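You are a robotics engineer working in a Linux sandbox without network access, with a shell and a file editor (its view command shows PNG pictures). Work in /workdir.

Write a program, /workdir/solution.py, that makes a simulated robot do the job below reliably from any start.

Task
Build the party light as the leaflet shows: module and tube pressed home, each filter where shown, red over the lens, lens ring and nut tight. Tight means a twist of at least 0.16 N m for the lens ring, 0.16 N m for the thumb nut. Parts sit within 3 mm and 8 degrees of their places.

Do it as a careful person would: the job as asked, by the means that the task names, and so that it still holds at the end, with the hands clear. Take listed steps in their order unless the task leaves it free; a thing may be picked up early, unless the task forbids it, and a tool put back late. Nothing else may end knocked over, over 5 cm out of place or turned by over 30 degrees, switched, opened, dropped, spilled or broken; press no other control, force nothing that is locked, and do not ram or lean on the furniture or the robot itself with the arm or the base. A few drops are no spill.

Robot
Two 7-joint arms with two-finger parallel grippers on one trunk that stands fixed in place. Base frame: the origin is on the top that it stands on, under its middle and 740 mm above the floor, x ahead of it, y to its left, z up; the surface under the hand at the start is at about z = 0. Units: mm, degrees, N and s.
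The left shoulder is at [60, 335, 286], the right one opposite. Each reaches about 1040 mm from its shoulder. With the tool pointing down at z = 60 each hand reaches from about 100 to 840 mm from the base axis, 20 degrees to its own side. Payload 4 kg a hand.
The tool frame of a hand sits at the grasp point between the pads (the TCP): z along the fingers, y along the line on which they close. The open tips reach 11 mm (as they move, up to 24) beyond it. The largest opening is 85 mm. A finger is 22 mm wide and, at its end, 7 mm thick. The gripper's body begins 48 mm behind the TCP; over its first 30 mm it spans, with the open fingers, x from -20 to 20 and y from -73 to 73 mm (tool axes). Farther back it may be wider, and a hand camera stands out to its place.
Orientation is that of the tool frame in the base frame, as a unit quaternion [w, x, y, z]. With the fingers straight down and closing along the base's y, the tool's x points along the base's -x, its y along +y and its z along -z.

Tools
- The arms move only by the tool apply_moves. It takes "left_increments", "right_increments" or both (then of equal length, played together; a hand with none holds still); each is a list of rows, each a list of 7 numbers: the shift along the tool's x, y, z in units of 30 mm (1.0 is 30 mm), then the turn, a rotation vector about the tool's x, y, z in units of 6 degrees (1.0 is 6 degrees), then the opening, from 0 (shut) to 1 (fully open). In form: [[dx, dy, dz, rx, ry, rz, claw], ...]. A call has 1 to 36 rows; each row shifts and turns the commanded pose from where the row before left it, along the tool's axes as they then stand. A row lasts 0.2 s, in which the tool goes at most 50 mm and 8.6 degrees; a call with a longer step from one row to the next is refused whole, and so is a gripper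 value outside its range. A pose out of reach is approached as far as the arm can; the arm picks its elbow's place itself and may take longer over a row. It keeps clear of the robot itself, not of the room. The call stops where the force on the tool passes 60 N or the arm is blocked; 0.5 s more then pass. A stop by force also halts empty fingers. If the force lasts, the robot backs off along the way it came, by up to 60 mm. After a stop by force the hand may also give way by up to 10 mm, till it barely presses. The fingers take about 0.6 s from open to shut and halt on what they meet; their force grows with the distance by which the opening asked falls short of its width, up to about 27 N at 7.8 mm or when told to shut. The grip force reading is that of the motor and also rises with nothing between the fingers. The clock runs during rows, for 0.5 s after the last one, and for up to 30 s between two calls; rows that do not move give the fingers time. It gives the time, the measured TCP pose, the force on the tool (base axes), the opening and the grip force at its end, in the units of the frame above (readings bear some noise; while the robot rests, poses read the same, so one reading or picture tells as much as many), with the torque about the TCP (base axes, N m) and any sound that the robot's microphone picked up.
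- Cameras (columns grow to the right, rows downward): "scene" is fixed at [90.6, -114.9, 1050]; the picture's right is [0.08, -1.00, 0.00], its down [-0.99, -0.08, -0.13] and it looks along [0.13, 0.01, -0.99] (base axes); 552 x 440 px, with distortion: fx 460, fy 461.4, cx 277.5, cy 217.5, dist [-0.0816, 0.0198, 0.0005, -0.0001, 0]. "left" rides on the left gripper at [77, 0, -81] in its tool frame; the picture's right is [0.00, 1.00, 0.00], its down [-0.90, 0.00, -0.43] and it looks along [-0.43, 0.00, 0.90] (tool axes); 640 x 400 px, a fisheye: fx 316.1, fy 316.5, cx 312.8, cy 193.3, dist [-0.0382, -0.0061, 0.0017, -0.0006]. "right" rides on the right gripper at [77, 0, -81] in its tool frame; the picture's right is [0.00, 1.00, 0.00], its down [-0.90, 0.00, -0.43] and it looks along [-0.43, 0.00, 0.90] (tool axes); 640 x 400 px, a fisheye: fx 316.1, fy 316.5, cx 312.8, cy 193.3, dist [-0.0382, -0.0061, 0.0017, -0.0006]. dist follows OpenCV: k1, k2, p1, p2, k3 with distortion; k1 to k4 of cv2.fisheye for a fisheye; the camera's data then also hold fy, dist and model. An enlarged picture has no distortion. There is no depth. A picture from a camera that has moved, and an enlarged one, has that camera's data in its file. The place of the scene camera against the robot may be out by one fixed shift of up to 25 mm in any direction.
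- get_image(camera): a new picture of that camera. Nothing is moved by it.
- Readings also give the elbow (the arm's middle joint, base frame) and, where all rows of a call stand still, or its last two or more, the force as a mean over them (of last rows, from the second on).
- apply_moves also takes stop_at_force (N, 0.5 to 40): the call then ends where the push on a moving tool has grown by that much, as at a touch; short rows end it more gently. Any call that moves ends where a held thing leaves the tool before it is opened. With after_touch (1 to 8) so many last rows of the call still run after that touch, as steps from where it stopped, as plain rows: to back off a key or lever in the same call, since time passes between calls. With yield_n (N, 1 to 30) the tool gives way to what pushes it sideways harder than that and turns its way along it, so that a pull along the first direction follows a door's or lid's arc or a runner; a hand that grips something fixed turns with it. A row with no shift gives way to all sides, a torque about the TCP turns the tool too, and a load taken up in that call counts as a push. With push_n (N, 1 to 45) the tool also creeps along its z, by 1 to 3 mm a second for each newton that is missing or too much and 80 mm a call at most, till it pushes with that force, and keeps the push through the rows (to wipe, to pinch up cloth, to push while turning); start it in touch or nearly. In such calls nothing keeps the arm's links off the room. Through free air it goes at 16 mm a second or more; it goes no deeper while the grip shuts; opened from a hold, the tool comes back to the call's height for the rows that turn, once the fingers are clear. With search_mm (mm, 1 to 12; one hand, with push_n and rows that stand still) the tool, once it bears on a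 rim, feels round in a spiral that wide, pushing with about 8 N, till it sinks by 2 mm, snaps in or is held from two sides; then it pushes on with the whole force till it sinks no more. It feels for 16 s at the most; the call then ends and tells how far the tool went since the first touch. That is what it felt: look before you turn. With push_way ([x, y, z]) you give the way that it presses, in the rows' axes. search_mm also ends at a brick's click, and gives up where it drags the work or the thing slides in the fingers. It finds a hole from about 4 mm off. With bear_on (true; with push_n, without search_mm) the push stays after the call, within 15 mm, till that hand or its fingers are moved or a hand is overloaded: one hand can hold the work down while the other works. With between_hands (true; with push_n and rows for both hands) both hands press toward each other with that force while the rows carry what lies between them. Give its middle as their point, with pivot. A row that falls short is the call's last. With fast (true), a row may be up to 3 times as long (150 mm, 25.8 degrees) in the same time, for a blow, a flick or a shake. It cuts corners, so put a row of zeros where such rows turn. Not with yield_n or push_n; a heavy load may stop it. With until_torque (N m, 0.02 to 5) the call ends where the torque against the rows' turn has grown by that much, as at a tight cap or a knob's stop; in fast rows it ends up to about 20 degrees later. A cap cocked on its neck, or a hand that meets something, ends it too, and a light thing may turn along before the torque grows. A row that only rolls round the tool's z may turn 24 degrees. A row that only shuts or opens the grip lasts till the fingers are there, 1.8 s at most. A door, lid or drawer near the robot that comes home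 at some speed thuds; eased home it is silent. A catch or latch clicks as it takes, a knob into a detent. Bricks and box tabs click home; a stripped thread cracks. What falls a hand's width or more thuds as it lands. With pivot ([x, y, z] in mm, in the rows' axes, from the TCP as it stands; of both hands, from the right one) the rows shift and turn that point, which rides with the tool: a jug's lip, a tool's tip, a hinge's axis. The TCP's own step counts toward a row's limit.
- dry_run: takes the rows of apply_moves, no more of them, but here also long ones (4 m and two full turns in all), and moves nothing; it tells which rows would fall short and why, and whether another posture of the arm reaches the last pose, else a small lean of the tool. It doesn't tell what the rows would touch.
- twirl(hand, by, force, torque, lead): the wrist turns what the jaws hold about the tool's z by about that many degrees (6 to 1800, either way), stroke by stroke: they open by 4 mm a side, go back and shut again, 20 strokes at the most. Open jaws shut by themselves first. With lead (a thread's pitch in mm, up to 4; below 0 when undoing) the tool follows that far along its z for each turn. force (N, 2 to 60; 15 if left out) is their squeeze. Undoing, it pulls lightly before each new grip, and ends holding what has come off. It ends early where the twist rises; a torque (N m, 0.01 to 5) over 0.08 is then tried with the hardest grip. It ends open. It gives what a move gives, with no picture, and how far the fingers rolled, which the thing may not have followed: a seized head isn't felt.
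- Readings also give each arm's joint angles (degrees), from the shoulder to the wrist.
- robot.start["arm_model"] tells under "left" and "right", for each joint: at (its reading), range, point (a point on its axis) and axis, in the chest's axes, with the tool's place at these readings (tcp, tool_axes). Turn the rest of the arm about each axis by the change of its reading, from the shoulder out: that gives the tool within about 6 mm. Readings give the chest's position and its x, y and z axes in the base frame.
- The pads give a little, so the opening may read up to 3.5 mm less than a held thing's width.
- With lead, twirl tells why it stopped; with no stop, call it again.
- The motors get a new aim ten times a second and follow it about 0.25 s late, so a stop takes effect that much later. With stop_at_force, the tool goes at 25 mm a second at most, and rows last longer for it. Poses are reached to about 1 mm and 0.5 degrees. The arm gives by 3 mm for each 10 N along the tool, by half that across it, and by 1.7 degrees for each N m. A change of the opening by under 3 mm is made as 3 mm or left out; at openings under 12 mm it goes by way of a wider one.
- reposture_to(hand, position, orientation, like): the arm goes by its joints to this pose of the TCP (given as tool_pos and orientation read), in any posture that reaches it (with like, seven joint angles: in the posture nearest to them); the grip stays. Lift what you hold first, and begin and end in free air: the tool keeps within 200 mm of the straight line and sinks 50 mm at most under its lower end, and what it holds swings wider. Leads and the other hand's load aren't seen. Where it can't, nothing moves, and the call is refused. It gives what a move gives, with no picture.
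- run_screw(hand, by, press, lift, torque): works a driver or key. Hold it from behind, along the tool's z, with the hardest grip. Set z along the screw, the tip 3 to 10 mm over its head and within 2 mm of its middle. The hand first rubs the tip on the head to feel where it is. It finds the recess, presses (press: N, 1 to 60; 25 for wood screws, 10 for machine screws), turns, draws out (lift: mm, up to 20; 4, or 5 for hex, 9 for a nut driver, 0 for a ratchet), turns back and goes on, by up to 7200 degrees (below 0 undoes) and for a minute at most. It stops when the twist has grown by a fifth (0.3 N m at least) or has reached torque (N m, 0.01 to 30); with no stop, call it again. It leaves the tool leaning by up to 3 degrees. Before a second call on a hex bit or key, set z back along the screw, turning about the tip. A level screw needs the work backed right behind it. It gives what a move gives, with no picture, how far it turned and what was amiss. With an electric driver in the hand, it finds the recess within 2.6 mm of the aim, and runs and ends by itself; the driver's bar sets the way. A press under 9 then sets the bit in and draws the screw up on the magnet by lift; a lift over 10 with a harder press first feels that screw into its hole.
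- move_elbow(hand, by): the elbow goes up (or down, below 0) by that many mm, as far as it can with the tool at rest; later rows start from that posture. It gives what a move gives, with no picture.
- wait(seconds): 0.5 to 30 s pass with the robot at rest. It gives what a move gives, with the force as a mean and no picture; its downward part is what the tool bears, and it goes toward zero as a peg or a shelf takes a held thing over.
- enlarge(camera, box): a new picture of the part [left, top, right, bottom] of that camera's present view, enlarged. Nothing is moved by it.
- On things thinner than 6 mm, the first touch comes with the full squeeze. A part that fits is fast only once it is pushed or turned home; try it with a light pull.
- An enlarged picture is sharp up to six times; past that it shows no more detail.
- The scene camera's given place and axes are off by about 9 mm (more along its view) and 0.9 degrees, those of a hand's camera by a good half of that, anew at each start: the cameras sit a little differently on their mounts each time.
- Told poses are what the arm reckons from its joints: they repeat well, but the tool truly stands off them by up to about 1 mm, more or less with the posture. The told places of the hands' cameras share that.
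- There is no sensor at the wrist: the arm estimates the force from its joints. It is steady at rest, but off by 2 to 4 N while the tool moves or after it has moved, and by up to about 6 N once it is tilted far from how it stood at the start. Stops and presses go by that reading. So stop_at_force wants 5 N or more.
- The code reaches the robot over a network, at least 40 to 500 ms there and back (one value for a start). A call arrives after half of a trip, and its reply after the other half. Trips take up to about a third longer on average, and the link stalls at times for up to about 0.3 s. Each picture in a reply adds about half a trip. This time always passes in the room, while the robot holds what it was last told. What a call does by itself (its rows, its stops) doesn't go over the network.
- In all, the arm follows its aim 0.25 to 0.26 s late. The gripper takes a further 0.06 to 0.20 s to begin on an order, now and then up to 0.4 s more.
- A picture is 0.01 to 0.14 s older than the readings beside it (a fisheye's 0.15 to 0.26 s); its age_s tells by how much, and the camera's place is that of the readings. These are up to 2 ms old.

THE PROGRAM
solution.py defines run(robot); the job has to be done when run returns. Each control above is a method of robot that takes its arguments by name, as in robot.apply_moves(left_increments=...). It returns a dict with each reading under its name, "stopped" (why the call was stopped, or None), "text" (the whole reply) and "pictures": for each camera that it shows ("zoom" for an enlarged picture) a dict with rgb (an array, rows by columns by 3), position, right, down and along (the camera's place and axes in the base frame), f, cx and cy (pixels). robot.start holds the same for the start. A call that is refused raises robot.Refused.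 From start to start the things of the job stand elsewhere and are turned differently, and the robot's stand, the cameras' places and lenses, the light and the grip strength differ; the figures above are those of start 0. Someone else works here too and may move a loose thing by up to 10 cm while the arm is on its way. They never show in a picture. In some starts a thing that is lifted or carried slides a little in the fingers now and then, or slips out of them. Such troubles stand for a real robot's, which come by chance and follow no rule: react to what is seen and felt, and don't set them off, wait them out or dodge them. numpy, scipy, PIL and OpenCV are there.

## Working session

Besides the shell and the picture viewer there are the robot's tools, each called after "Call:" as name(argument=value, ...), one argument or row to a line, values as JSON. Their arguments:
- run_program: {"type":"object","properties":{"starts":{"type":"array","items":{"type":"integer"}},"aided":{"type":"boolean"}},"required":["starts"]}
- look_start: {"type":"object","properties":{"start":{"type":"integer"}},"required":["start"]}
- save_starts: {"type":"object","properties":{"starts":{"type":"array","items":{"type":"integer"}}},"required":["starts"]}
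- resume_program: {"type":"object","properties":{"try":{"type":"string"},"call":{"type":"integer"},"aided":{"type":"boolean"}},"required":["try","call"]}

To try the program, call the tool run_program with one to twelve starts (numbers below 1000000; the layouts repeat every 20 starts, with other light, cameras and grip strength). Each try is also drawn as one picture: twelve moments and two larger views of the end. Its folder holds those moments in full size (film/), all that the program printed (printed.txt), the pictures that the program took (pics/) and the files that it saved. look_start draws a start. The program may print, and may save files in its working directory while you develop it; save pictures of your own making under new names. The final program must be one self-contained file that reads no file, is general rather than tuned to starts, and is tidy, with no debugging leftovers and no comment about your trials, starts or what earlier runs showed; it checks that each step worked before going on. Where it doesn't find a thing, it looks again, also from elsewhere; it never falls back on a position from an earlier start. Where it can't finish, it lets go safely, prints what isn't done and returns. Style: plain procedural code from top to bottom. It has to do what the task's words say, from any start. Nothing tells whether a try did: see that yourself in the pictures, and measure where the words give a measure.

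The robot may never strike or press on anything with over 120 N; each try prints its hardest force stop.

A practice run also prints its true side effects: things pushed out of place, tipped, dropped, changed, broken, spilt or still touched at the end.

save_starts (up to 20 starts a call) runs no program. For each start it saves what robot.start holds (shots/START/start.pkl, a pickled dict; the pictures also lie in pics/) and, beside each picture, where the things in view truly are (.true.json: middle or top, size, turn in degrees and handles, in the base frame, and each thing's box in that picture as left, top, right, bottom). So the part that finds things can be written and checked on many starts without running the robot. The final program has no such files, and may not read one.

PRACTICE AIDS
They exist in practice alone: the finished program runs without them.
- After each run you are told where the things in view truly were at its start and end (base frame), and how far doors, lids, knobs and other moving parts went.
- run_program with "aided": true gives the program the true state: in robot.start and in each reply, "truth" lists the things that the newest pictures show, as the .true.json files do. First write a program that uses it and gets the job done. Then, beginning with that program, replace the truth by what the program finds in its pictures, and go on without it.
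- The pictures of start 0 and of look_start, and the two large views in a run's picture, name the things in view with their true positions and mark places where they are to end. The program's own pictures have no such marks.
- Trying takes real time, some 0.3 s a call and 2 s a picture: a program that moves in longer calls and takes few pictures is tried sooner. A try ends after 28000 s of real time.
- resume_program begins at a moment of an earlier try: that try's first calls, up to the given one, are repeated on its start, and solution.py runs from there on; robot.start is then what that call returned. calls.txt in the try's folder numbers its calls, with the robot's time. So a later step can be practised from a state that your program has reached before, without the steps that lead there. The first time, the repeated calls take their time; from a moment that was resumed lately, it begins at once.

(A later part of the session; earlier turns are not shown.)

Call:
run_program(
  starts=[0,1,2,3,4,5,6,7,8,9,10,11],
  aided=true,
)

```text
start 0: the program ran to its end; ended at 783 s after 389 calls; force stops 0; side effects: none; picture: runs/029_start0/film.png
truly, at the start (base frame, mm): party light housing middle [391.0, 34.0, 66.0], turned 23.0 degrees; filter wheel middle [290.0, -392.0, 12.0], turned -15.0 degrees; red filter middle [177.0, -236.0, 9.0], turned 15.0 degrees; green filter middle [378.0, -256.0, 9.0], turned 138.0 degrees; blue filter middle [243.0, -230.0, 9.0], turned -136.0 degrees; yellow filter middle [203.0, -60.0, 9.0], turned 16.0 degrees; led module middle [142.0, 150.0, 12.0], turned 93.0 degrees; lens tube middle [282.0, -141.0, 21.0], turned -79.0 degrees; lens ring middle [276.0, 205.0, 8.0], turned 2.0 degrees; thumb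 nut middle [321.0, 270.0, 8.0], turned -73.0 degrees; leaflet middle [611.0, -153.0, 133.0], turned -90.0 degrees; pitch knob middle [405.0, -500.0, 9.0], turned -90.0 degrees; volume knob middle [435.0, -540.0, 9.0], turned -90.0 degrees; lamp holder block middle [245.0, 70.0, 8.0], turned -90.0 degrees; idler wheel middle [440.0, -600.0, 8.0], turned -90.0 degrees; platter middle [303.0, -585.0, 20.0], turned -90.0 degrees
truly, at the end (base frame, mm): party light housing middle [393.0, 29.0, 66.0], turned 18.0 degrees; filter wheel middle [290.0, -392.0, 12.0], turned -15.0 degrees; red filter middle [177.0, -236.0, 9.0], turned 15.0 degrees; green filter middle [378.0, -256.0, 9.0], turned 138.0 degrees; blue filter middle [243.0, -230.0, 9.0], turned -136.0 degrees; yellow filter middle [203.0, -60.0, 9.0], turned 16.0 degrees; led module middle [357.0, 17.0, 55.0], turned 168.0 degrees; lens tube middle [357.0, 17.0, 61.0], turned 161.0 degrees; lens ring middle [357.0, 17.0, 82.0], turned -127.0 degrees; thumb nut middle [321.0, 270.0, 8.0], turned -73.0 degrees; platter middle [303.0, -585.0, 20.0], turned -90.0 degrees
the tube is not home; trying again
the ring does not get tight; trying again
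the ring does not get tight; trying again
no room to turn the ring; trying again
no room to turn the ring; trying again
no room to turn the ring; trying again
no room to turn the ring; trying again
gave up on the ring. Not done: ring, wheel, red, yellow, blue, green, nut
done ['housing', 'module', 'tube']

start 1: the program ran to its end; ended at 1948 s after 955 calls; force stops 0; side effects: none; picture: runs/029_start1/film.png
truly, at the start (base frame, mm): party light housing middle [264.0, 35.0, 66.0], turned -5.0 degrees; filter wheel middle [387.0, -151.0, 12.0], turned -101.0 degrees; red filter middle [184.0, -321.0, 9.0], turned -81.0 degrees; green filter middle [399.0, 153.0, 9.0], turned 71.0 degrees; blue filter middle [173.0, -136.0, 9.0], turned 126.0 degrees; yellow filter middle [255.0, -149.0, 9.0], turned -130.0 degrees; led module middle [240.0, -70.0, 12.0], turned 75.0 degrees; lens tube middle [394.0, 78.0, 21.0], turned 109.0 degrees; lens ring middle [416.0, 307.0, 8.0], turned 87.0 degrees; thumb nut middle [334.0, 173.0, 8.0], turned -101.0 degrees; leaflet middle [600.0, 22.0, 133.0], turned -88.0 degrees; lamp holder block middle [245.0, 170.0, 8.0], turned -90.0 degrees; pitch knob middle [405.0, -400.0, 9.0], turned -90.0 degrees; volume knob middle [435.0, -440.0, 9.0], turned -90.0 degrees
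truly, at the end (base frame, mm): party light housing middle [263.0, 35.0, 66.0], turned -7.0 degrees; filter wheel middle [387.0, -151.0, 12.0], turned -101.0 degrees; red filter middle [184.0, -321.0, 9.0], turned -81.0 degrees; green filter middle [399.0, 153.0, 9.0], turned 71.0 degrees; blue filter middle [173.0, -136.0, 9.0], turned 126.0 degrees; yellow filter middle [255.0, -149.0, 9.0], turned -130.0 degrees; led module middle [225.0, 40.0, 55.0], turned 101.0 degrees; lens tube middle [225.0, 40.0, 62.0], turned -126.0 degrees; lens ring middle [225.0, 40.0, 83.0], turned -68.0 degrees; thumb nut middle [334.0, 173.0, 8.0], turned -101.0 degrees; turntable plinth middle [320.0, -740.0, 29.0], turned -90.0 degrees; platter middle [303.0, -485.0, 20.0], turned -90.0 degrees
the left arm stopped: it found no way there; nothing moved; trying again
the left arm stopped: it found no way there; nothing moved; trying again
the left arm stopped: it found no way there; nothing moved; trying again
the left arm stopped: it found no way there; nothing moved; trying again
the tube is not home; trying again
the tube is not home; trying again
the tube is not home; trying again
the ring was missed; trying again
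the ring does not get tight; trying again
the ring does not get tight; trying again
the ring does not get tight; trying again
the ring does not get tight; trying again
the ring does not get tight; trying again
the ring does not get tight; trying again
gave up on the ring. Not done: ring, wheel, red, yellow, blue, green, nut
done ['housing', 'module', 'tube']

start 2: the program ran to its end; ended at 1824 s after 1005 calls; force stops 0; side effects: none; picture: runs/029_start2/film.png
truly, at the start (base frame, mm): party light housing middle [343.0, 38.0, 66.0], turned -17.0 degrees; filter wheel middle [419.0, -200.0, 12.0], turned 178.0 degrees; red filter middle [474.0, -89.0, 9.0], turned -119.0 degrees; green filter middle [364.0, 233.0, 9.0], turned -106.0 degrees; blue filter middle [150.0, -318.0, 9.0], turned -30.0 degrees; yellow filter middle [159.0, -139.0, 9.0], turned 6.0 degrees; led module middle [399.0, 298.0, 12.0], turned -87.0 degrees; lens tube middle [286.0, -92.0, 21.0], turned -71.0 degrees; lens ring middle [204.0, 88.0, 8.0], turned 78.0 degrees; thumb nut middle [210.0, -41.0, 8.0], turned -14.0 degrees; leaflet middle [609.0, 20.0, 133.0], turned -90.0 degrees; lamp holder block middle [245.0, 170.0, 8.0], turned -90.0 degrees
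truly, at the end (base frame, mm): party light housing middle [338.0, 40.0, 66.0], turned -18.0 degrees; filter wheel middle [419.0, -200.0, 12.0], turned 178.0 degrees; red filter middle [474.0, -89.0, 9.0], turned -119.0 degrees; green filter middle [364.0, 233.0, 9.0], turned -106.0 degrees; blue filter middle [150.0, -318.0, 9.0], turned -30.0 degrees; yellow filter middle [159.0, -139.0, 9.0], turned 6.0 degrees; led module middle [301.0, 52.0, 55.0], turned -128.0 degrees; lens tube middle [301.0, 52.0, 62.0], turned 151.0 degrees; lens ring middle [301.0, 52.0, 83.0], turned -121.0 degrees; thumb nut middle [210.0, -41.0, 8.0], turned -14.0 degrees; turntable plinth middle [320.0, -740.0, 29.0], turned -90.0 degrees; platter middle [303.0, -485.0, 20.0], turned -90.0 degrees
the tube is not home; trying again
the tube does not go in; trying again
something is in the way; trying again
something is in the way of the tube; trying again
something is in the way of the tube; trying again
the ring does not get tight; trying again
the ring does not get tight; trying again
the ring does not get tight; trying again
the ring does not get tight; trying again
the ring does not get tight; trying again
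the ring does not get tight; trying again
gave up on the ring. Not done: ring, wheel, red, yellow, blue, green, nut
done ['housing', 'module', 'tube']

start 3: the program ran to its end; ended at 367 s after 177 calls; force stops 0; side effects: light tube is still touched; picture: runs/029_start3/film.png
truly, at the start (base frame, mm): party light housing middle [386.0, 161.0, 66.0], turned -13.0 degrees; filter wheel middle [414.0, -161.0, 12.0], turned -135.0 degrees; red filter middle [154.0, -241.0, 9.0], turned -24.0 degrees; green filter middle [356.0, 279.0, 9.0], turned 48.0 degrees; blue filter middle [248.0, 15.0, 9.0], turned -103.0 degrees; yellow filter middle [219.0, 131.0, 9.0], turned 174.0 degrees; led module middle [451.0, 395.0, 12.0], turned -64.0 degrees; lens tube middle [314.0, 392.0, 21.0], turned 149.0 degrees; lens ring middle [427.0, 314.0, 8.0], turned -143.0 degrees; thumb nut middle [216.0, 201.0, 8.0], turned -120.0 degrees; leaflet middle [609.0, 179.0, 133.0], turned -89.0 degrees; lamp holder block middle [245.0, 270.0, 8.0], turned -90.0 degrees; pitch knob middle [405.0, -300.0, 9.0], turned -90.0 degrees; volume knob middle [435.0, -340.0, 9.0], turned -90.0 degrees
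truly, at the end (base frame, mm): party light housing middle [356.0, -183.0, 69.0], turned -111.0 degrees; filter wheel middle [453.0, -135.0, 12.0], turned -129.0 degrees; red filter middle [154.0, -241.0, 9.0], turned -24.0 degrees; green filter middle [356.0, 279.0, 9.0], turned 48.0 degrees; blue filter middle [248.0, 15.0, 9.0], turned -103.0 degrees; yellow filter middle [219.0, 131.0, 9.0], turned 174.0 degrees; led module middle [369.0, -147.0, 60.0], turned 167.0 degrees; lens tube middle [60.0, -627.0, 325.0], turned -65.0 degrees; lens ring middle [427.0, 314.0, 8.0], turned -143.0 degrees; thumb nut middle [216.0, 201.0, 8.0], turned -120.0 degrees; turntable plinth middle [320.0, -640.0, 29.0], turned -90.0 degrees
the tube is not home; trying again
the tube does not go in; trying again
cannot see how the tube is held; trying again
cannot see how the tube is held; trying again
the housing is not where it was; trying again
cannot see how the tube is held; trying again
gave up on the tube. Not done: tube, ring, wheel, red, yellow, blue, green, nut
done ['housing', 'module']

start 4: the program ran to its end; ended at 1497 s after 884 calls; force stops 0; side effects: none; picture: runs/029_start4/film.png
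truly, at the start (base frame, mm): party light housing middle [238.0, 9.0, 66.0], turned -153.0 degrees; filter wheel middle [410.0, -170.0, 12.0], turned -89.0 degrees; red filter middle [393.0, -294.0, 9.0], turned 122.0 degrees; green filter middle [268.0, 336.0, 9.0], turned 112.0 degrees; blue filter middle [92.0, -184.0, 9.0], turned 167.0 degrees; yellow filter middle [209.0, -225.0, 9.0], turned -99.0 degrees; led module middle [271.0, 245.0, 12.0], turned -84.0 degrees; lens tube middle [332.0, 253.0, 21.0], turned 7.0 degrees; lens ring middle [426.0, 31.0, 8.0], turned -78.0 degrees; thumb nut middle [454.0, -45.0, 8.0], turned -26.0 degrees; leaflet middle [604.0, 63.0, 133.0], turned -88.0 degrees; pitch knob middle [405.0, -400.0, 9.0], turned -90.0 degrees; lamp holder block middle [245.0, 170.0, 8.0], turned -90.0 degrees; volume knob middle [435.0, -440.0, 9.0], turned -90.0 degrees; idler wheel middle [440.0, -500.0, 8.0], turned -90.0 degrees; platter middle [303.0, -485.0, 20.0], turned -90.0 degrees
truly, at the end (base frame, mm): party light housing middle [238.0, 9.0, 66.0], turned -153.0 degrees; filter wheel middle [410.0, -170.0, 12.0], turned -89.0 degrees; red filter middle [393.0, -294.0, 9.0], turned 122.0 degrees; green filter middle [268.0, 336.0, 9.0], turned 112.0 degrees; blue filter middle [92.0, -184.0, 9.0], turned 167.0 degrees; yellow filter middle [209.0, -225.0, 9.0], turned -99.0 degrees; led module middle [271.0, 27.0, 55.0], turned 10.0 degrees; lens tube middle [272.0, 27.0, 62.0], turned 114.0 degrees; lens ring middle [272.0, 27.0, 83.0], turned -55.0 degrees; thumb nut middle [454.0, -45.0, 8.0], turned -26.0 degrees; turntable plinth middle [320.0, -740.0, 29.0], turned -90.0 degrees; platter middle [303.0, -485.0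, 20.0], turned -90.0 degrees
the ring does not get tight; trying again
the ring does not get tight; trying again
the ring does not get tight; trying again
the ring does not get tight; trying again
the ring does not get tight; trying again
the ring does not get tight; trying again
gave up on the ring. Not done: ring, wheel, red, yellow, blue, green, nut
done ['housing', 'module', 'tube']

start 5: the program ran to its end; ended at 817 s after 445 calls; force stops 0; side effects: none; picture: runs/029_start5/film.png
truly, at the start (base frame, mm): party light housing middle [324.0, 48.0, 66.0], turned -171.0 degrees; filter wheel middle [380.0, -226.0, 12.0], turned 14.0 degrees; red filter middle [125.0, -244.0, 9.0], turned 29.0 degrees; green filter middle [244.0, 264.0, 9.0], turned 111.0 degrees; blue filter middle [395.0, -93.0, 9.0], turned -6.0 degrees; yellow filter middle [161.0, -55.0, 9.0], turned 46.0 degrees; led module middle [521.0, 312.0, 12.0], turned -44.0 degrees; lens tube middle [465.0, 75.0, 21.0], turned 77.0 degrees; lens ring middle [347.0, 178.0, 8.0], turned -60.0 degrees; thumb nut middle [145.0, 225.0, 8.0], turned 88.0 degrees; leaflet middle [616.0, 19.0, 133.0], turned -90.0 degrees; lamp holder block middle [245.0, 170.0, 8.0], turned -90.0 degrees; pitch knob middle [405.0, -400.0, 9.0], turned -90.0 degrees; volume knob middle [435.0, -440.0, 9.0], turned -90.0 degrees
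truly, at the end (base frame, mm): party light housing middle [324.0, 48.0, 66.0], turned -171.0 degrees; filter wheel middle [380.0, -226.0, 12.0], turned 14.0 degrees; red filter middle [125.0, -244.0, 9.0], turned 29.0 degrees; green filter middle [244.0, 264.0, 9.0], turned 111.0 degrees; blue filter middle [395.0, -93.0, 9.0], turned -6.0 degrees; yellow filter middle [161.0, -55.0, 9.0], turned 46.0 degrees; led module middle [359.0, 58.0, 61.0], turned -68.0 degrees; lens tube middle [465.0, 75.0, 21.0], turned 77.0 degrees; lens ring middle [347.0, 178.0, 8.0], turned -60.0 degrees; thumb nut middle [145.0, 225.0, 8.0], turned 88.0 degrees; turntable plinth middle [320.0, -740.0, 29.0], turned -90.0 degrees; platter middle [303.0, -485.0, 20.0], turned -90.0 degrees
the right arm stopped: it found no way there; nothing moved; trying again
the module is not at its place; trying again
cannot find the module; trying again
cannot find the module; trying again
cannot find the module; trying again
cannot find the module; trying again
gave up on the module. Not done: module, tube, ring, wheel, red, yellow, blue, green, nut
done ['housing']

start 6: the program crashed; ended at 152 s after 79 calls; force stops 0; side effects: none; picture: runs/029_start6/film.png
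truly, at the start (base frame, mm): party light housing middle [197.0, 32.0, 66.0], turned -7.0 degrees; filter wheel middle [372.0, -267.0, 12.0], turned 87.0 degrees; red filter middle [143.0, -260.0, 9.0], turned 121.0 degrees; green filter middle [63.0, 146.0, 9.0], turned 105.0 degrees; blue filter middle [276.0, -99.0, 9.0], turned -149.0 degrees; yellow filter middle [394.0, -6.0, 9.0], turned -109.0 degrees; led module middle [324.0, 173.0, 12.0], turned -36.0 degrees; lens tube middle [306.0, 270.0, 21.0], turned -110.0 degrees; lens ring middle [423.0, 91.0, 8.0], turned -113.0 degrees; thumb nut middle [333.0, -29.0, 8.0], turned 59.0 degrees; leaflet middle [603.0, 66.0, 133.0], turned -94.0 degrees; pitch knob middle [405.0, -400.0, 9.0], turned -90.0 degrees; lamp holder block middle [245.0, 170.0, 8.0], turned -90.0 degrees; volume knob middle [435.0, -440.0, 9.0], turned -90.0 degrees; platter middle [303.0, -485.0, 20.0], turned -90.0 degrees; idler wheel middle [440.0, -500.0, 8.0], turned -90.0 degrees
truly, at the end (base frame, mm): party light housing middle [197.0, 32.0, 66.0], turned -7.0 degrees; filter wheel middle [372.0, -267.0, 12.0], turned 87.0 degrees; red filter middle [143.0, -260.0, 9.0], turned 121.0 degrees; green filter middle [63.0, 146.0, 9.0], turned 105.0 degrees; blue filter middle [276.0, -99.0, 9.0], turned -149.0 degrees; yellow filter middle [394.0, -6.0, 9.0], turned -109.0 degrees; led module middle [159.0, 37.0, 55.0], turned -79.0 degrees; lens tube middle [306.0, 270.0, 21.0], turned -110.0 degrees; lens ring middle [423.0, 91.0, 8.0], turned -113.0 degrees; thumb nut middle [333.0, -29.0, 8.0], turned 59.0 degrees; lamp holder block middle [245.0, 170.0, 8.0], turned -90.0 degrees; turntable plinth middle [320.0,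 -740.0, 29.0], turned -90.0 degrees; platter middle [303.0, -485.0, 20.0], turned -90.0 degrees
the left arm stopped: out of reach; trying again
the left arm stopped: out of reach; trying again
the left arm stopped: out of reach; trying again
the left arm stopped: out of reach; trying again
the left arm stopped: out of reach; trying again
the left arm stopped: out of reach; trying again
gave up on the tube. Not done: tube, ring, wheel, red, yellow, blue, green, nut
Traceback (most recent call last):
  File "solution.py", line 1195, in run
    park(hand)
    ~~~~^^^^^^
  File "solution.py", line 1232, in g
    try:return f(*a,**k)
               ~^^^^^^^^
  File "solution.py", line 344, in park
    travel(hand, place, rest=0)
    ~~~~~~^^^^^^^^^^^^^^^^^^^^^
  File "solution.py", line 1232, in g
    try:return f(*a,**k)
               ~^^^^^^^^
  File "solution.py", line 327, in travel
    go(hand, raised(state.aim[hand], height - state.aim[hand][2]))
    ~~^^^^^^^^^^^^^^^^^^^^^^^^^^^^^^^^^^^^^^^^^^^^^^^^^^^^^^^^^^^^
  File "solution.py", line 291, in go
    return play(hand, between(state.aim[hand], goal, step), rest, **options)
  File "solution.py", line 286, in play
    raise Trouble(f"the {hand} arm stopped: {reply['stopped'] or 'out of reach'}")
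<run_path>.Trouble: the left arm stopped: out of reach

start 7: the program ran to its end; ended at 1549 s after 862 calls; force stops 0; side effects: none; picture: runs/029_start7/film.png
truly, at the start (base frame, mm): party light housing middle [268.0, -124.0, 66.0], turned 173.0 degrees; filter wheel middle [269.0, -292.0, 12.0], turned -174.0 degrees; red filter middle [109.0, -179.0, 9.0], turned 155.0 degrees; green filter middle [417.0, -108.0, 9.0], turned 158.0 degrees; blue filter middle [294.0, 47.0, 9.0], turned -80.0 degrees; yellow filter middle [25.0, -161.0, 9.0], turned 132.0 degrees; led module middle [401.0, 203.0, 12.0], turned -60.0 degrees; lens tube middle [330.0, 306.0, 21.0], turned -112.0 degrees; lens ring middle [211.0, 22.0, 8.0], turned -95.0 degrees; thumb nut middle [275.0, 234.0, 8.0], turned -126.0 degrees; leaflet middle [565.0, 48.0, 133.0], turned -90.0 degrees; lamp holder block middle [195.0, 170.0, 8.0], turned -90.0 degrees; pitch knob middle [355.0, -400.0, 9.0], turned -90.0 degrees; volume knob middle [385.0, -440.0, 9.0], turned -90.0 degrees
truly, at the end (base frame, mm): party light housing middle [269.0, -124.0, 66.0], turned 173.0 degrees; filter wheel middle [269.0, -292.0, 12.0], turned -174.0 degrees; red filter middle [109.0, -179.0, 9.0], turned 155.0 degrees; green filter middle [417.0, -108.0, 9.0], turned 158.0 degrees; blue filter middle [294.0, 47.0, 9.0], turned -80.0 degrees; yellow filter middle [25.0, -161.0, 9.0], turned 132.0 degrees; led module middle [306.0, -128.0, 55.0], turned 54.0 degrees; lens tube middle [306.0, -128.0, 62.0], turned 82.0 degrees; lens ring middle [306.0, -128.0, 83.0], turned -81.0 degrees; thumb nut middle [275.0, 234.0, 8.0], turned -126.0 degrees; turntable plinth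 middle [270.0, -740.0, 29.0], turned -90.0 degrees; platter middle [253.0, -485.0, 20.0], turned -90.0 degrees
the ring does not get tight; trying again
the ring does not get tight; trying again
the ring does not get tight; trying again
the ring does not get tight; trying again
the ring does not get tight; trying again
the ring does not get tight; trying again
gave up on the ring. Not done: ring, wheel, red, yellow, blue, green, nut
done ['housing', 'module', 'tube']

start 8: the program ran to its end; ended at 1719 s after 912 calls; force stops 0; side effects: none; picture: runs/029_start8/film.png
truly, at the start (base frame, mm): party light housing middle [285.0, -77.0, 66.0], turned 14.0 degrees; filter wheel middle [375.0, -393.0, 12.0], turned -89.0 degrees; red filter middle [149.0, -302.0, 9.0], turned 136.0 degrees; green filter middle [266.0, 119.0, 9.0], turned -119.0 degrees; blue filter middle [131.0, -29.0, 9.0], turned 116.0 degrees; yellow filter middle [218.0, -227.0, 9.0], turned 60.0 degrees; led module middle [121.0, 36.0, 12.0], turned -145.0 degrees; lens tube middle [120.0, -159.0, 21.0], turned -42.0 degrees; lens ring middle [262.0, 185.0, 8.0], turned 101.0 degrees; thumb nut middle [207.0, 142.0, 8.0], turned -87.0 degrees; leaflet middle [553.0, -59.0, 133.0], turned -95.0 degrees; pitch knob middle [355.0, -500.0, 9.0], turned -90.0 degrees; volume knob middle [385.0, -540.0, 9.0], turned -90.0 degrees; idler wheel middle [390.0, -600.0, 8.0], turned -90.0 degrees; lamp holder block middle [195.0, 70.0, 8.0], turned -90.0 degrees; platter middle [253.0, -585.0, 20.0], turned -90.0 degrees
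truly, at the end (base frame, mm): party light housing middle [284.0, -74.0, 66.0], turned 12.0 degrees; filter wheel middle [375.0, -393.0, 12.0], turned -89.0 degrees; red filter middle [149.0, -302.0, 9.0], turned 136.0 degrees; green filter middle [266.0, 119.0, 9.0], turned -119.0 degrees; blue filter middle [131.0, -29.0, 9.0], turned 116.0 degrees; yellow filter middle [218.0, -227.0, 9.0], turned 60.0 degrees; led module middle [246.0, -82.0, 55.0], turned 79.0 degrees; lens tube middle [246.0, -82.0, 62.0], turned 95.0 degrees; lens ring middle [246.0, -82.0, 83.0], turned -23.0 degrees; thumb nut middle [207.0, 142.0, 8.0], turned -87.0 degrees; platter middle [253.0, -585.0, 20.0], turned -90.0 degrees; turntable plinth middle [270.0, -840.0, 29.0], turned -90.0 degrees
the ring does not get tight; trying again
the ring does not get tight; trying again
the ring does not get tight; trying again
the ring does not get tight; trying again
the ring does not get tight; trying again
the ring does not get tight; trying again
gave up on the ring. Not done: ring, wheel, red, yellow, blue, green, nut
done ['housing', 'module', 'tube']

start 9: the program ran to its end; ended at 1734 s after 892 calls; force stops 0; side effects: none; picture: runs/029_start9/film.png
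truly, at the start (base frame, mm): party light housing middle [230.0, -15.0, 66.0], turned -94.0 degrees; filter wheel middle [346.0, -285.0, 12.0], turned -81.0 degrees; red filter middle [150.0, -274.0, 9.0], turned 25.0 degrees; green filter middle [396.0, 34.0, 9.0], turned -62.0 degrees; blue filter middle [184.0, -206.0, 9.0], turned 103.0 degrees; yellow filter middle [161.0, -403.0, 9.0], turned -84.0 degrees; led module middle [304.0, 217.0, 12.0], turned 10.0 degrees; lens tube middle [364.0, -33.0, 21.0], turned -135.0 degrees; lens ring middle [54.0, 138.0, 8.0], turned 4.0 degrees; thumb nut middle [250.0, 207.0, 8.0], turned -17.0 degrees; leaflet middle [553.0, -73.0, 133.0], turned -90.0 degrees; lamp holder block middle [195.0, 120.0, 8.0], turned -90.0 degrees; pitch knob middle [355.0, -450.0, 9.0], turned -90.0 degrees; volume knob middle [385.0, -490.0, 9.0], turned -90.0 degrees; platter middle [253.0, -535.0, 20.0], turned -90.0 degrees; idler wheel middle [390.0, -550.0, 8.0], turned -90.0 degrees
truly, at the end (base frame, mm): party light housing middle [227.0, -15.0, 66.0], turned -98.0 degrees; filter wheel middle [346.0, -285.0, 12.0], turned -81.0 degrees; red filter middle [150.0, -274.0, 9.0], turned 25.0 degrees; green filter middle [396.0, 34.0, 9.0], turned -62.0 degrees; blue filter middle [184.0, -206.0, 9.0], turned 103.0 degrees; yellow filter middle [161.0, -403.0, 9.0], turned -84.0 degrees; led module middle [232.0, 22.0, 55.0], turned -39.0 degrees; lens tube middle [232.0, 23.0, 62.0], turned -58.0 degrees; lens ring middle [232.0, 23.0, 83.0], turned -58.0 degrees; thumb nut middle [250.0, 207.0, 8.0], turned -17.0 degrees; platter middle [253.0, -535.0, 20.0], turned -90.0 degrees; turntable plinth middle [270.0, -790.0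, 29.0], turned -90.0 degrees
the right arm stopped: it found no way there; nothing moved; trying again
the right arm stopped: it found no way there; nothing moved; trying again
no place to park the right arm; trying again
the ring does not get tight; trying again
the ring does not get tight; trying again
the ring does not get tight; trying again
the ring does not get tight; trying again
the ring does not get tight; trying again
the ring does not get tight; trying again
gave up on the ring. Not done: ring, wheel, red, yellow, blue, green, nut
done ['housing', 'module', 'tube']

start 10: the program crashed; ended at 430 s after 190 calls; force stops 0; side effects: none; picture: runs/029_start10/film.png
truly, at the start (base frame, mm): party light housing middle [234.0, -196.0, 66.0], turned 74.0 degrees; filter wheel middle [327.0, -432.0, 12.0], turned -97.0 degrees; red filter middle [188.0, -428.0, 9.0], turned -114.0 degrees; green filter middle [395.0, 147.0, 9.0], turned -136.0 degrees; blue filter middle [87.0, -188.0, 9.0], turned -170.0 degrees; yellow filter middle [4.0, -449.0, 9.0], turned -58.0 degrees; led module middle [108.0, 80.0, 12.0], turned 93.0 degrees; lens tube middle [229.0, 168.0, 21.0], turned 152.0 degrees; lens ring middle [404.0, -14.0, 8.0], turned -132.0 degrees; thumb nut middle [281.0, -47.0, 8.0], turned 95.0 degrees; leaflet middle [565.0, -104.0, 133.0], turned -90.0 degrees; volume knob middle [385.0, -590.0, 9.0], turned -90.0 degrees; pitch knob middle [355.0, -550.0, 9.0], turned -90.0 degrees; idler wheel middle [390.0, -650.0, 8.0], turned -90.0 degrees; motor pulley middle [380.0, -710.0, 8.0], turned -90.0 degrees; platter middle [253.0, -635.0, 20.0], turned -90.0 degrees
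truly, at the end (base frame, mm): party light housing middle [233.0, -195.0, 66.0], turned 73.0 degrees; filter wheel middle [327.0, -432.0, 12.0], turned -97.0 degrees; red filter middle [188.0, -428.0, 9.0], turned -114.0 degrees; green filter middle [395.0, 147.0, 9.0], turned -136.0 degrees; blue filter middle [87.0, -188.0, 9.0], turned -170.0 degrees; yellow filter middle [4.0, -449.0, 9.0], turned -58.0 degrees; led module middle [221.0, -231.0, 55.0], turned -57.0 degrees; lens tube middle [221.0, -231.0, 61.0], turned -98.0 degrees; lens ring middle [404.0, -14.0, 8.0], turned -132.0 degrees; thumb nut middle [281.0, -47.0, 8.0], turned 95.0 degrees; lamp holder block middle [195.0, 20.0, 8.0], turned -90.0 degrees; platter middle [253.0, -635.0, 20.0], turned -90.0 degrees; leaflet middle [565.0, -104.0, 133.0], turned -90.0 degrees; pitch knob middle [355.0, -550.0, 9.0], turned -90.0 degrees
the tube is not home; trying again
the tube is not home; trying again
the tube is not home; trying again
no clear way for the left arm; trying again
no clear way for the left arm; trying again
the tube is not home; trying again
gave up on the tube. Not done: tube, ring, wheel, red, yellow, blue, green, nut
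Traceback (most recent call last):
  File "solution.py", line 1195, in run
    park(hand)
    ~~~~^^^^^^
  File "solution.py", line 1232, in g
    try:return f(*a,**k)
               ~^^^^^^^^
  File "solution.py", line 347, in park
    raise Trouble(f"no place to park the {hand} arm")
<run_path>.Trouble: no place to park the left arm

start 11: the program ran to its end; ended at 1669 s after 897 calls; force stops 0; side effects: none; picture: runs/029_start11/film.png
truly, at the start (base frame, mm): party light housing middle [295.0, 120.0, 66.0], turned -90.0 degrees; filter wheel middle [379.0, -72.0, 12.0], turned -69.0 degrees; red filter middle [397.0, 91.0, 9.0], turned 10.0 degrees; green filter middle [129.0, 155.0, 9.0], turned -1.0 degrees; blue filter middle [239.0, -146.0, 9.0], turned -64.0 degrees; yellow filter middle [84.0, -88.0, 9.0], turned -149.0 degrees; led module middle [245.0, -5.0, 12.0], turned -153.0 degrees; lens tube middle [440.0, 448.0, 21.0], turned 151.0 degrees; lens ring middle [473.0, 162.0, 8.0], turned 96.0 degrees; thumb nut middle [111.0, 415.0, 8.0], turned -11.0 degrees; leaflet middle [618.0, 132.0, 133.0], turned -90.0 degrees; pitch knob middle [405.0, -300.0, 9.0], turned -90.0 degrees; lamp holder block middle [245.0, 270.0, 8.0], turned -90.0 degrees; volume knob middle [435.0, -340.0, 9.0], turned -90.0 degrees
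truly, at the end (base frame, mm): party light housing middle [295.0, 121.0, 66.0], turned -90.0 degrees; filter wheel middle [379.0, -72.0, 12.0], turned -69.0 degrees; red filter middle [397.0, 91.0, 9.0], turned 10.0 degrees; green filter middle [129.0, 155.0, 9.0], turned -1.0 degrees; blue filter middle [239.0, -146.0, 9.0], turned -64.0 degrees; yellow filter middle [84.0, -88.0, 9.0], turned -149.0 degrees; led module middle [295.0, 159.0, 55.0], turned 1.0 degrees; lens tube middle [296.0, 159.0, 62.0], turned -61.0 degrees; lens ring middle [296.0, 159.0, 83.0], turned 121.0 degrees; thumb nut middle [111.0, 415.0, 8.0], turned -11.0 degrees; turntable plinth middle [320.0, -640.0, 29.0], turned -90.0 degrees
no clear way for the right arm; trying again
no clear way for the right arm; trying again
the ring does not get tight; trying again
the ring does not get tight; trying again
the ring does not get tight; trying again
the ring does not get tight; trying again
the ring does not get tight; trying again
the ring does not get tight; trying again
gave up on the ring. Not done: ring, wheel, red, yellow, blue, green, nut
done ['housing', 'module', 'tube']
```

```bash
cd /workdir; for s in 7 4; do echo "=== $s"; sed -n '/seat tube/,$p' runs/029_start$s/log.txt | grep -v "^ *[0-9.]* *fit" | cut -c1-125 | head -62; done
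```

```text
=== 7
 158.5 seat tube
 171.2    ! ['heard: snap', 'stopped in row 23 (left hand): the force on the tool changed by as much as was asked; the comman
 171.2    seat tube 0 foot 40.1 [0.2, -0.7, 0.0]
 171.2 release
 174.9 check left tube 3
 174.9   truth tube ([306.0, -129.0, 61.0], -119.0, 0, [40.0, 82.0])
 174.9    check tube [-0.8  0.3  1.6] q 0.73
 174.9 mount ring
 174.9 pick ring left [212.1  23.8  26.    0.    0. ]
 177.2 travel left [212.1  23.8  96.    0.    0. ]
 181.5   truth ring ([211.0, 22.0, 8.0], -95.0, 0, [0.0, 16.0])
 189.8 travel left [ 306.3 -127.6  190.   352.9    0. ]
 193.6   truth ring ([306.0, -129.0, 172.0], -102.0, 0, [164.0, 181.0])
 193.6 measure_base left housing
 193.6   truth housing ([269.0, -124.0, 66.0], 173.0, 0, [0.0, 132.0])
 193.6 seat ring
 202.3    seat ring 0 foot 77.7 [-0.9, 2.4, 2.9]
 202.3 release
 205.9 check left ring 3
 205.9   truth ring ([306.0, -129.0, 86.0], -102.0, 0, [78.0, 94.0])
 205.9    check ring [-0.5  0.1 -0.3] q 0.94
 205.9 tighten ring
 207.4 travel left [ 306.6 -127.8  190.   412.8    0. ]
 212.5 measure_base left housing
 212.5   truth housing ([269.0, -124.0, 66.0], 173.0, 0, [0.0, 132.0])
 220.2    ! ['heard: pop']
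 220.2    twist 60 -0.03 [-1.0, 4.4, 13.8] [308.4, -128.0, 100.9] 43.9
 221.8    twist 120 -0.13 [1.6, 1.0, 13.7] [307.9, -128.9, 100.4] 43.9
 224.1    ! ['heard: snap']
 229.6    twist 60 -0.08 [-1.5, 4.1, 12.8] [307.4, -127.8, 101.0] 43.9
 231.1    twist 120 -0.07 [-0.8, 2.0, 13.7] [307.2, -128.1, 101.0] 43.9
 238.9    twist 60 -0.10 [-1.6, 5.8, 14.6] [307.3, -127.9, 100.7] 44.4
 240.5    twist 120 -0.04 [-1.2, 2.0, 14.1] [307.2, -127.9, 100.4] 44.4
 248.3    twist 60 -0.01 [-2.9, 3.9, 14.7] [307.2, -127.6, 101.0] 43.9
 249.9    twist 120 0.03 [-2.4, 1.8, 13.3] [307.2, -128.1, 101.0] 43.9
 256.4    ! ['heard: pop']
 259.8    ! ['stopped in row 14 (left hand): the force on the tool changed by as much as was asked; the commanded pose now l'
 261.3    twist 60 -0.01 [-2.7, 5.4, 16.4] [307.0, -128.1, 99.9] 43.7
 262.9    twist 120 -0.04 [-2.1, 4.1, 16.2] [306.8, -128.0, 99.6] 43.7
 272.1    ! ['stopped in row 12 (left hand): the force on the tool changed by as much as was asked; the commanded pose now l'
 273.6    twist 60 -0.01 [-1.2, 3.1, 12.7] [307.5, -128.5, 99.1] 44.4
 275.2    twist 120 0.04 [-0.4, -0.2, 12.8] [306.9, -129.2, 99.1] 44.4
 284.8    ! ['stopped in row 13 (left hand): the force on the tool changed by as much as was asked; the commanded pose now l'
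 286.3    twist 60 0.14 [-0.8, 3.2, 14.7] [307.3, -128.5, 98.9] 43.9
 287.9    twist 120 -0.10 [-1.7, 0.7, 12.9] [307.0, -128.7, 98.7] 43.9
 297.8    ! ['stopped in row 13 (left hand): the force on the tool changed by as much as was asked; the commanded pose now l'
 299.3    twist 60 0.08 [-1.7, 1.7, 10.2] [307.4, -127.9, 98.3] 43.7
 300.8    twist 120 0.05 [-0.8, 2.1, 10.3] [307.4, -128.0, 98.2] 43.7
 309.9    ! ['stopped in row 12 (left hand): the force on the tool changed by as much as was asked; the commanded pose now l'
 311.4    twist 60 0.01 [-1.7, 4.5, 15.0] [307.2, -128.2, 99.7] 43.9
 312.9    twist 120 0.07 [0.4, 2.7, 14.3] [306.8, -128.5, 98.6] 43.9
 322.4    ! ['stopped in row 12 (left hand): the force on the tool changed by as much as was asked; the commanded pose now l'
 323.8    twist 60 0.02 [-1.0, 3.7, 15.4] [307.7, -128.5, 100.3] 44.4
 325.4    twist 120 0.11 [0.9, 1.3, 15.4] [307.2, -128.9, 100.3] 44.4
 334.8    ! ['stopped in row 13 (left hand): the force on the tool changed by as much as was asked; the commanded pose now l'
 336.3    twist 60 0.06 [0.1, 2.1, 9.7] [307.7, -128.2, 98.2] 43.9
 337.8    twist 120 0.03 [1.6, 1.7, 10.6] [307.5, -128.8, 97.8] 43.9
 347.0    ! ['stopped in row 12 (left hand): the force on the tool changed by as much as was asked; the commanded pose now l'
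 348.5    twist 60 0.06 [-1.6, 3.7, 18.3] [307.5, -128.2, 101.0] 43.9
 350.1    twist 120 0.11 [-0.8, 1.6, 17.0] [307.3, -129.5, 101.0] 43.9
 360.0    ! ['stopped in row 13 (left hand): the force on the tool changed by as much as was asked; the commanded pose now l'
 361.5    twist 60 0.01 [-0.9, 0.7, 9.8] [307.5, -128.2, 98.1] 44.4
=== 4
 183.1 seat tube
 195.7    ! ['heard: snap']
 195.7    seat tube 0 foot 25.6 [1.0, -3.7, 14.3]
 195.7 release
 199.8 check right tube 3
 199.8   truth tube ([272.0, 26.0, 61.0], -62.0, 0, [40.0, 82.0])
 199.8    check tube [-0.3  0.1  0.3] q 0.86
 199.8 mount ring
 199.8 pick ring right [428.4  30.5  26.    0.    0. ]
 201.8 travel right [428.4  30.5  96.    0.    0. ]
 205.1   truth ring ([426.0, 31.0, 8.0], -78.0, 0, [0.0, 16.0])
 213.0 travel right [272.2  27.3 190.   27.2   0.2]
 216.2   truth ring ([272.0, 26.0, 171.0], -51.0, 0, [163.0, 180.0])
 216.2 measure_base right housing
 216.2   truth housing ([238.0, 9.0, 66.0], -153.0, 0, [0.0, 132.0])
 216.2 seat ring
 224.1    ! ['stopped in row 7 (right hand): the force on the tool changed by as much as was asked; the commanded pose now l'
 224.1    seat ring 0 foot 81.1 [0.9, -0.6, 0.7]
 228.0    ! ['heard: pop']
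 228.0    seat ring 1 foot 79.1 [1.2, -1.0, 3.5]
 228.0 release
 231.5 check right ring 3
 231.5   truth ring ([272.0, 26.0, 87.0], -52.0, 0, [79.0, 95.0])
 231.5    check ring [-0.5  0.2 -0.4] q 0.98
 231.5 tighten ring
 232.7 travel right [271.6  27.2 190.   87.3   0. ]
 237.6 measure_base right housing
 237.6   truth housing ([238.0, 9.0, 66.0], -153.0, 0, [0.0, 132.0])
 248.1    twist 60 -0.04 [3.6, -1.4, -0.8] [272.7, 27.0, 93.8] 44.0
 249.5    twist 120 0.04 [1.5, -1.3, 0.5] [271.9, 27.2, 93.4] 44.0
 260.0    twist 60 0.12 [4.5, -0.6, -1.5] [272.5, 27.0, 93.9] 44.0
 261.6    twist 120 0.06 [1.4, -1.8, -0.4] [271.6, 27.7, 93.5] 44.0
 270.6    ! ['stopped in row 14 (right hand): the force on the tool changed by as much as was asked; the commanded pose now '
 272.0    twist 60 0.08 [4.6, -1.0, 5.6] [273.8, 27.6, 95.9] 43.5
 273.4    twist 120 -0.04 [2.4, -1.8, 5.9] [273.6, 26.9, 95.7] 43.5
 283.7    twist 60 0.02 [3.0, -0.5, -0.9] [273.1, 27.4, 93.3] 44.0
 285.1    twist 120 -0.05 [1.7, -0.5, 1.0] [271.7, 27.2, 92.9] 44.0
 295.4    twist 60 0.08 [4.0, 0.3, -1.7] [273.4, 27.7, 94.0] 43.5
 296.8    twist 120 0.05 [2.9, -1.2, -0.3] [273.0, 27.4, 94.3] 43.5
 307.0    twist 60 -0.00 [3.8, -1.5, -1.1] [272.6, 26.9, 93.8] 44.0
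 308.4    twist 120 0.02 [1.5, -2.3, -0.4] [271.4, 27.2, 93.7] 44.0
 318.7    twist 60 0.00 [3.7, -0.5, -1.2] [272.2, 27.3, 94.5] 44.0
 320.3    twist 120 0.06 [1.4, -1.6, -0.5] [271.7, 27.2, 93.8] 44.0
 330.7    twist 60 0.01 [4.0, -1.0, -1.0] [273.9, 27.6, 95.2] 43.5
 332.2    twist 120 -0.01 [5.1, -0.7, -0.4] [273.3, 26.7, 94.4] 43.5
 342.7    twist 60 0.01 [3.0, -0.5, 0.3] [274.0, 27.6, 94.9] 43.5
 344.1    twist 120 0.01 [3.5, -2.8, -0.4] [273.4, 26.2, 95.4] 43.5
 354.4    twist 60 0.12 [4.1, -1.1, -0.3] [272.7, 27.5, 95.6] 44.0
 355.8    twist 120 -0.08 [2.4, -1.5, -0.7] [271.7, 27.3, 95.4] 44.0
 366.1    twist 60 0.05 [1.4, -1.4, -0.3] [271.8, 27.3, 96.3] 44.0
 367.5    twist 120 0.00 [2.4, -0.8, 0.0] [271.8, 28.0, 95.9] 44.0
 377.9    twist 60 0.12 [4.2, 0.0, 0.4] [273.7, 27.8, 96.7] 43.5
 379.3    twist 120 0.01 [5.3, -3.1, 0.2] [273.4, 26.9, 96.2] 43.5
 389.7    twist 60 0.02 [3.2, -2.2, -0.2] [272.9, 27.3, 96.8] 44.0
 391.1    twist 120 0.07 [1.9, -2.4, -1.0] [271.7, 27.3, 96.9] 44.0
 401.5    twist 60 0.02 [4.2, 0.5, -0.3] [273.9, 27.4, 97.6] 43.5
 402.9    twist 120 0.05 [3.5, -3.2, 0.7] [273.3, 26.5, 97.4] 43.5
 413.2    twist 60 0.03 [3.9, -0.4, 0.8] [274.2, 28.1, 98.4] 43.5
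 414.6    twist 120 -0.03 [3.8, -3.4, 0.9] [273.7, 26.7, 98.5] 43.5
 423.1    ! ['stopped in row 12 (right hand): the force on the tool changed by as much as was asked; the commanded pose now '
 424.6    twist 60 0.04 [-0.5, -6.2, 31.4] [274.4, 27.5, 104.7] 44.4
 426.0    twist 120 0.01 [-0.9, -2.9, 27.4] [273.5, 27.4, 103.9] 44.4
```

```bash
cd /workdir && for s in 0 1 2 3 5 8 9 10 11; do echo "=== $s"; sed -n '/seat tube/,/seat ring/p' runs/029_start$s/log.txt | grep "seat tube [0-9]\|check tube\|heard\|truth tube.*6[0-9].0\]" | cut -c1-100 | head -9; done
```

```text
=== 0
 188.2    ! ['heard: snap']
 188.2    seat tube 0 foot 28.2 [0.5, -3.1, 13.4]
 193.0   truth tube ([356.0, 20.0, 61.0], 90.0, 0, [40.0, 82.0])
 193.0    check tube [-2.3  0.1  4.4] q 0.79
 218.1   truth tube ([356.0, 20.0, 61.0], 90.0, 0, [40.0, 82.0])
 226.7    ! ['heard: pop']
 236.8   truth tube ([358.0, 20.0, 169.0], -60.0, 0, [148.0, 190.0])
 250.8    ! ['heard: snap']
 250.8    seat tube 0 foot 25.5 [-2.0, 2.7, 13.8]
=== 1
 229.8    ! ['heard: snap']
 229.8    seat tube 0 foot 25.6 [0.3, -2.2, 16.9]
 234.8   truth tube ([226.0, 38.0, 61.0], -164.0, 0, [40.0, 82.0])
 234.8    check tube [-1.7  0.4  4.3] q 0.76
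 244.0   truth tube ([226.0, 38.0, 61.0], -164.0, 0, [40.0, 82.0])
 253.3    ! ['heard: pop']
 272.0    ! ['heard: snap']
 272.0    seat tube 0 foot 26.2 [0.0, -2.0, 16.9]
 276.8   truth tube ([226.0, 37.0, 61.0], 173.0, 0, [40.0, 82.0])
=== 2
 212.9    ! ['heard: snap']
 212.9    seat tube 0 foot 28.7 [-3.2, 3.1, 22.4]
 217.6   truth tube ([307.0, 49.0, 61.0], 152.0, 0, [40.0, 82.0])
 217.6    check tube [-1.4 -0.   3.7] q 0.85
 224.8   truth tube ([307.0, 49.0, 61.0], 152.0, 0, [40.0, 82.0])
 232.2    ! ['heard: pop']
 246.3    seat tube 0 foot 45.9 [-0.4, 0.9, 1.5]
 250.9    seat tube 1 foot 46.3 [-1.6, -0.4, 0.4]
 255.9    seat tube 2 foot 46.3 [0.3, -0.4, 0.4]
=== 3
 175.9    ! ['heard: snap', 'stopped in row 20 (left hand): the force on the tool changed by as much
 175.9    seat tube 0 foot 39.0 [0.9, 1.3, 0.9]
 179.8   truth tube ([349.0, 169.0, 61.0], -5.0, 0, [40.0, 82.0])
 179.8    check tube [-1.2 -1.   4.4] q 0.72
 202.2   truth tube ([349.0, 169.0, 61.0], -5.0, 0, [40.0, 82.0])
 209.9    ! ['heard: pop']
 234.6    ! ['heard: snap', 'stopped in row 19 (right hand): the force on the tool changed by as muc
 234.6    seat tube 0 foot 42.9 [-1.5, -2.5, 1.5]
 239.8    seat tube 1 foot 42.8 [-1.6, -2.4, 1.8]
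=== 5
=== 8
 261.4    ! ['heard: snap']
 261.4    seat tube 0 foot 29.8 [-1.1, 6.0, 21.9]
 266.1   truth tube ([248.0, -86.0, 61.0], -124.0, 0, [40.0, 82.0])
 266.1    check tube [-0.7  0.1  1.8] q 0.83
=== 9
 242.1    ! ['heard: snap', 'stopped in row 20 (right hand): the force on the tool changed by as muc
 242.1    seat tube 0 foot 39.1 [-0.4, -0.2, 1.0]
 246.4   truth tube ([233.0, 23.0, 61.0], -91.0, 0, [40.0, 82.0])
 246.4    check tube [-1.   0.4  2.4] q 0.86
=== 10
 253.6    seat tube 0 foot 31.0 [-2.1, 1.8, 16.2]
 258.3   truth tube ([223.0, -233.0, 62.0], 86.0, 0, [41.0, 83.0])
 258.3    check tube [-1.4 -0.2  4. ] q 0.79
 266.3   truth tube ([223.0, -233.0, 62.0], 86.0, 0, [41.0, 83.0])
 294.9    ! ['heard: snap', 'stopped in row 26 (left hand): the force on the tool changed by as much
 294.9    seat tube 0 foot 33.1 [-1.1, -0.6, 2.5]
 299.2   truth tube ([223.0, -233.0, 61.0], 35.0, 0, [40.0, 82.0])
 299.2    check tube [-1.   1.1  5.2] q 0.83
 308.6   truth tube ([223.0, -233.0, 61.0], 35.0, 0, [40.0, 82.0])
=== 11
 232.7    ! ['heard: snap', 'stopped in row 26 (left hand): the force on the tool changed by as much
 232.7    seat tube 0 foot 28.5 [0.7, 0.3, 2.7]
 236.9   truth tube ([295.0, 158.0, 61.0], -115.0, 0, [40.0, 82.0])
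 236.9    check tube [-0.6 -0.   1.2] q 0.85
```

```bash
cd /workdir && for s in 0 1 2 8 9 11; do echo "=== $s"; sed -n '/seat ring/,/TROUBLE/p' runs/029_start$s/log.txt | grep "twist\|heard\|seat\|stopped" | awk '/twist/{printf "%s/%s/%s ",$4,$7,$10;next} /heard/{printf "%s ",$4;next} /stopped/{printf "STOP ";next} {printf "[%s %s %s] ",$4,$5,$6}' | tr -d "]'," ; echo; done
```

```text
=== 0
[   [0 foot 77.7 0.04/14.2/100.5 pop -0.14/12.3/100.3 snap 0.07/13.0/99.2 -0.01/13.0/98.7 0.04/14.0/99.9 -0.02/14.2/99.4 0.05/16.2/100.4 0.06/14.5/100.3 -0.07/12.2/99.3 0.00/12.1/98.7 0.07/12.2/99.7 0.04/12.4/99.2 -0.01/14.2/100.1 -0.18/12.8/99.4 0.09/13.5/99.9 0.05/4.0/95.1 0.18/1.0/94.3 0.15/-0.9/93.2 pop 0.10/-0.4/93.8 0.00/0.0/93.2 0.01/-0.6/93.3 -0.11/0.5/94.0 -0.14/1.3/96.1 0.03/3.3/96.1 -0.11/-0.2/94.9 -0.11/-1.1/94.4 -0.13/-0.7/94.7 -0.01/-0.3/95.2 0.07/0.4/97.5 -0.06/3.3/97.6 0.22/-0.6/96.2 -0.06/2.4/96.2 STOP 0.18/25.3/103.9 0.18/26.9/103.6 
=== 1
[   STOP [0 foot 77.9 0.13/16.3/99.1 pop 0.09/16.6/98.5 snap 0.04/16.7/98.8 0.08/16.8/98.5 0.11/14.2/97.8 0.06/14.4/97.5 0.07/16.9/98.1 0.05/14.1/97.6 -0.05/16.0/98.8 0.05/12.5/98.3 0.01/16.5/99.1 0.01/15.4/98.4 0.12/14.8/97.8 0.15/15.9/97.5 0.07/16.7/98.8 0.36/6.5/95.2 0.22/10.6/96.9 0.27/1.4/93.1 pop 0.03/0.8/93.0 0.04/1.9/94.2 0.07/1.1/93.2 0.01/0.3/93.5 0.01/0.6/93.6 0.00/1.4/94.3 0.05/-0.3/94.0 0.07/1.0/94.4 0.10/0.4/94.1 -0.03/0.8/94.6 0.02/0.2/94.9 0.00/1.0/95.3 0.03/0.9/95.4 0.04/-1.0/95.4 STOP 0.27/30.4/101.8 0.25/26.7/101.7 -0.12/0.2/92.0 0.01/-1.1/92.1 -0.09/0.6/92.0 
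=== 2
[   [0 foot 78.1 -0.02/17.6/100.8 0.10/17.0/100.4 pop STOP -0.01/6.8/95.7 0.11/7.9/95.8 STOP 0.00/11.2/96.6 0.09/12.0/96.4 0.06/4.5/94.5 0.02/5.6/94.5 -0.11/4.8/94.8 -0.01/5.9/94.8 STOP -0.04/12.1/96.5 0.06/11.1/96.3 -0.03/4.4/94.0 0.04/4.1/94.4 0.00/2.0/93.8 -0.08/3.6/93.9 0.01/6.1/95.1 0.05/4.2/95.4 STOP 0.05/10.7/97.2 -0.02/11.6/97.2 STOP -0.03/14.0/98.4 -0.10/13.6/98.4 0.03/4.8/94.6 -0.07/3.7/94.6 STOP 0.01/11.2/97.0 -0.02/12.2/96.7 STOP 0.09/15.4/98.8 0.16/14.2/98.6 0.09/3.9/94.2 -0.08/4.1/94.2 STOP 0.03/10.8/96.4 0.01/11.8/96.4 STOP 0.00/4.8/94.8 -0.05/6.1/94.7 
=== 8
[   STOP [0 foot 79.9 pop -0.03/9.6/96.5 -0.06/9.9/95.9 -0.08/-0.9/93.3 -0.04/1.0/93.2 STOP 0.12/22.4/98.7 0.09/18.4/98.3 -0.02/0.0/92.3 -0.03/0.6/92.1 STOP 0.07/7.7/93.9 -0.07/8.3/93.5 STOP -0.03/4.2/95.7 0.12/5.9/95.2 0.06/1.8/93.4 -0.20/0.3/94.2 STOP -0.01/3.8/93.3 0.00/1.6/92.9 0.01/-1.2/93.5 0.06/1.1/93.7 0.17/1.9/93.8 0.01/0.8/94.0 STOP 0.09/14.9/98.7 0.01/14.6/98.2 STOP 0.10/12.4/96.0 -0.05/14.1/95.6 -0.02/0.2/92.0 0.15/0.1/92.3 0.01/1.0/92.2 0.11/-0.1/92.4 -0.01/0.4/92.9 -0.04/0.0/92.7 STOP 0.07/9.1/94.5 0.05/9.1/94.0 STOP 0.07/20.5/97.6 0.13/16.3/97.3 
=== 9
[   [0 foot 77.8 0.02/19.8/101.1 0.15/19.3/100.8 0.10/20.2/100.4 pop 0.15/16.0/100.2 snap 0.15/19.0/101.1 0.10/20.4/100.5 0.07/16.4/100.3 0.09/16.9/100.1 0.04/18.3/100.5 0.02/17.9/100.2 0.14/18.2/100.4 -0.01/17.9/100.1 -0.06/19.1/100.8 -0.01/19.8/100.6 0.27/18.9/100.5 0.33/14.3/99.4 0.28/15.6/99.0 0.15/11.4/97.5 0.54/2.4/93.8 pop 0.11/5.1/93.7 0.05/4.7/93.7 STOP 0.23/12.1/96.9 -0.05/12.8/96.6 -0.02/0.9/92.8 0.13/-0.6/93.0 -0.15/0.3/93.4 -0.01/0.7/93.6 STOP -0.12/14.5/99.6 -0.02/13.7/99.4 STOP 0.08/9.7/96.6 0.07/9.4/96.2 STOP 0.11/11.4/98.1 -0.02/11.9/98.1 STOP -0.09/13.0/99.1 0.06/14.7/99.1 STOP 0.14/11.5/96.4 0.00/10.3/96.3 
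=== 11
[   STOP [0 foot 81.3 STOP [1 foot 81.9 STOP [2 foot 78.1 0.22/25.2/100.8 -0.08/22.9/100.5 -0.10/24.9/100.8 0.09/22.0/100.7 -0.10/24.3/100.3 0.06/22.2/100.1 0.05/24.3/101.2 0.06/24.2/101.0 0.05/24.4/100.9 0.04/24.6/100.8 0.01/24.3/100.6 -0.01/24.4/100.4 -0.04/25.2/101.1 0.12/23.8/100.6 0.18/25.4/100.7 pop 0.08/13.3/97.2 STOP -0.06/22.2/99.0 0.18/18.0/97.8 STOP 0.15/22.8/98.9 0.14/18.4/97.6 STOP 0.07/20.0/99.4 0.03/20.0/99.3 STOP 0.07/22.0/98.0 0.09/18.8/97.6 STOP 0.01/16.5/97.2 -0.06/15.3/97.4 STOP 0.15/23.5/99.3 0.11/21.4/99.3 STOP 0.16/20.0/97.6 0.20/17.5/97.6 STOP 0.03/18.2/97.3 0.07/17.4/97.1 STOP -0.10/18.7/99.5 0.12/15.9/98.0 
```

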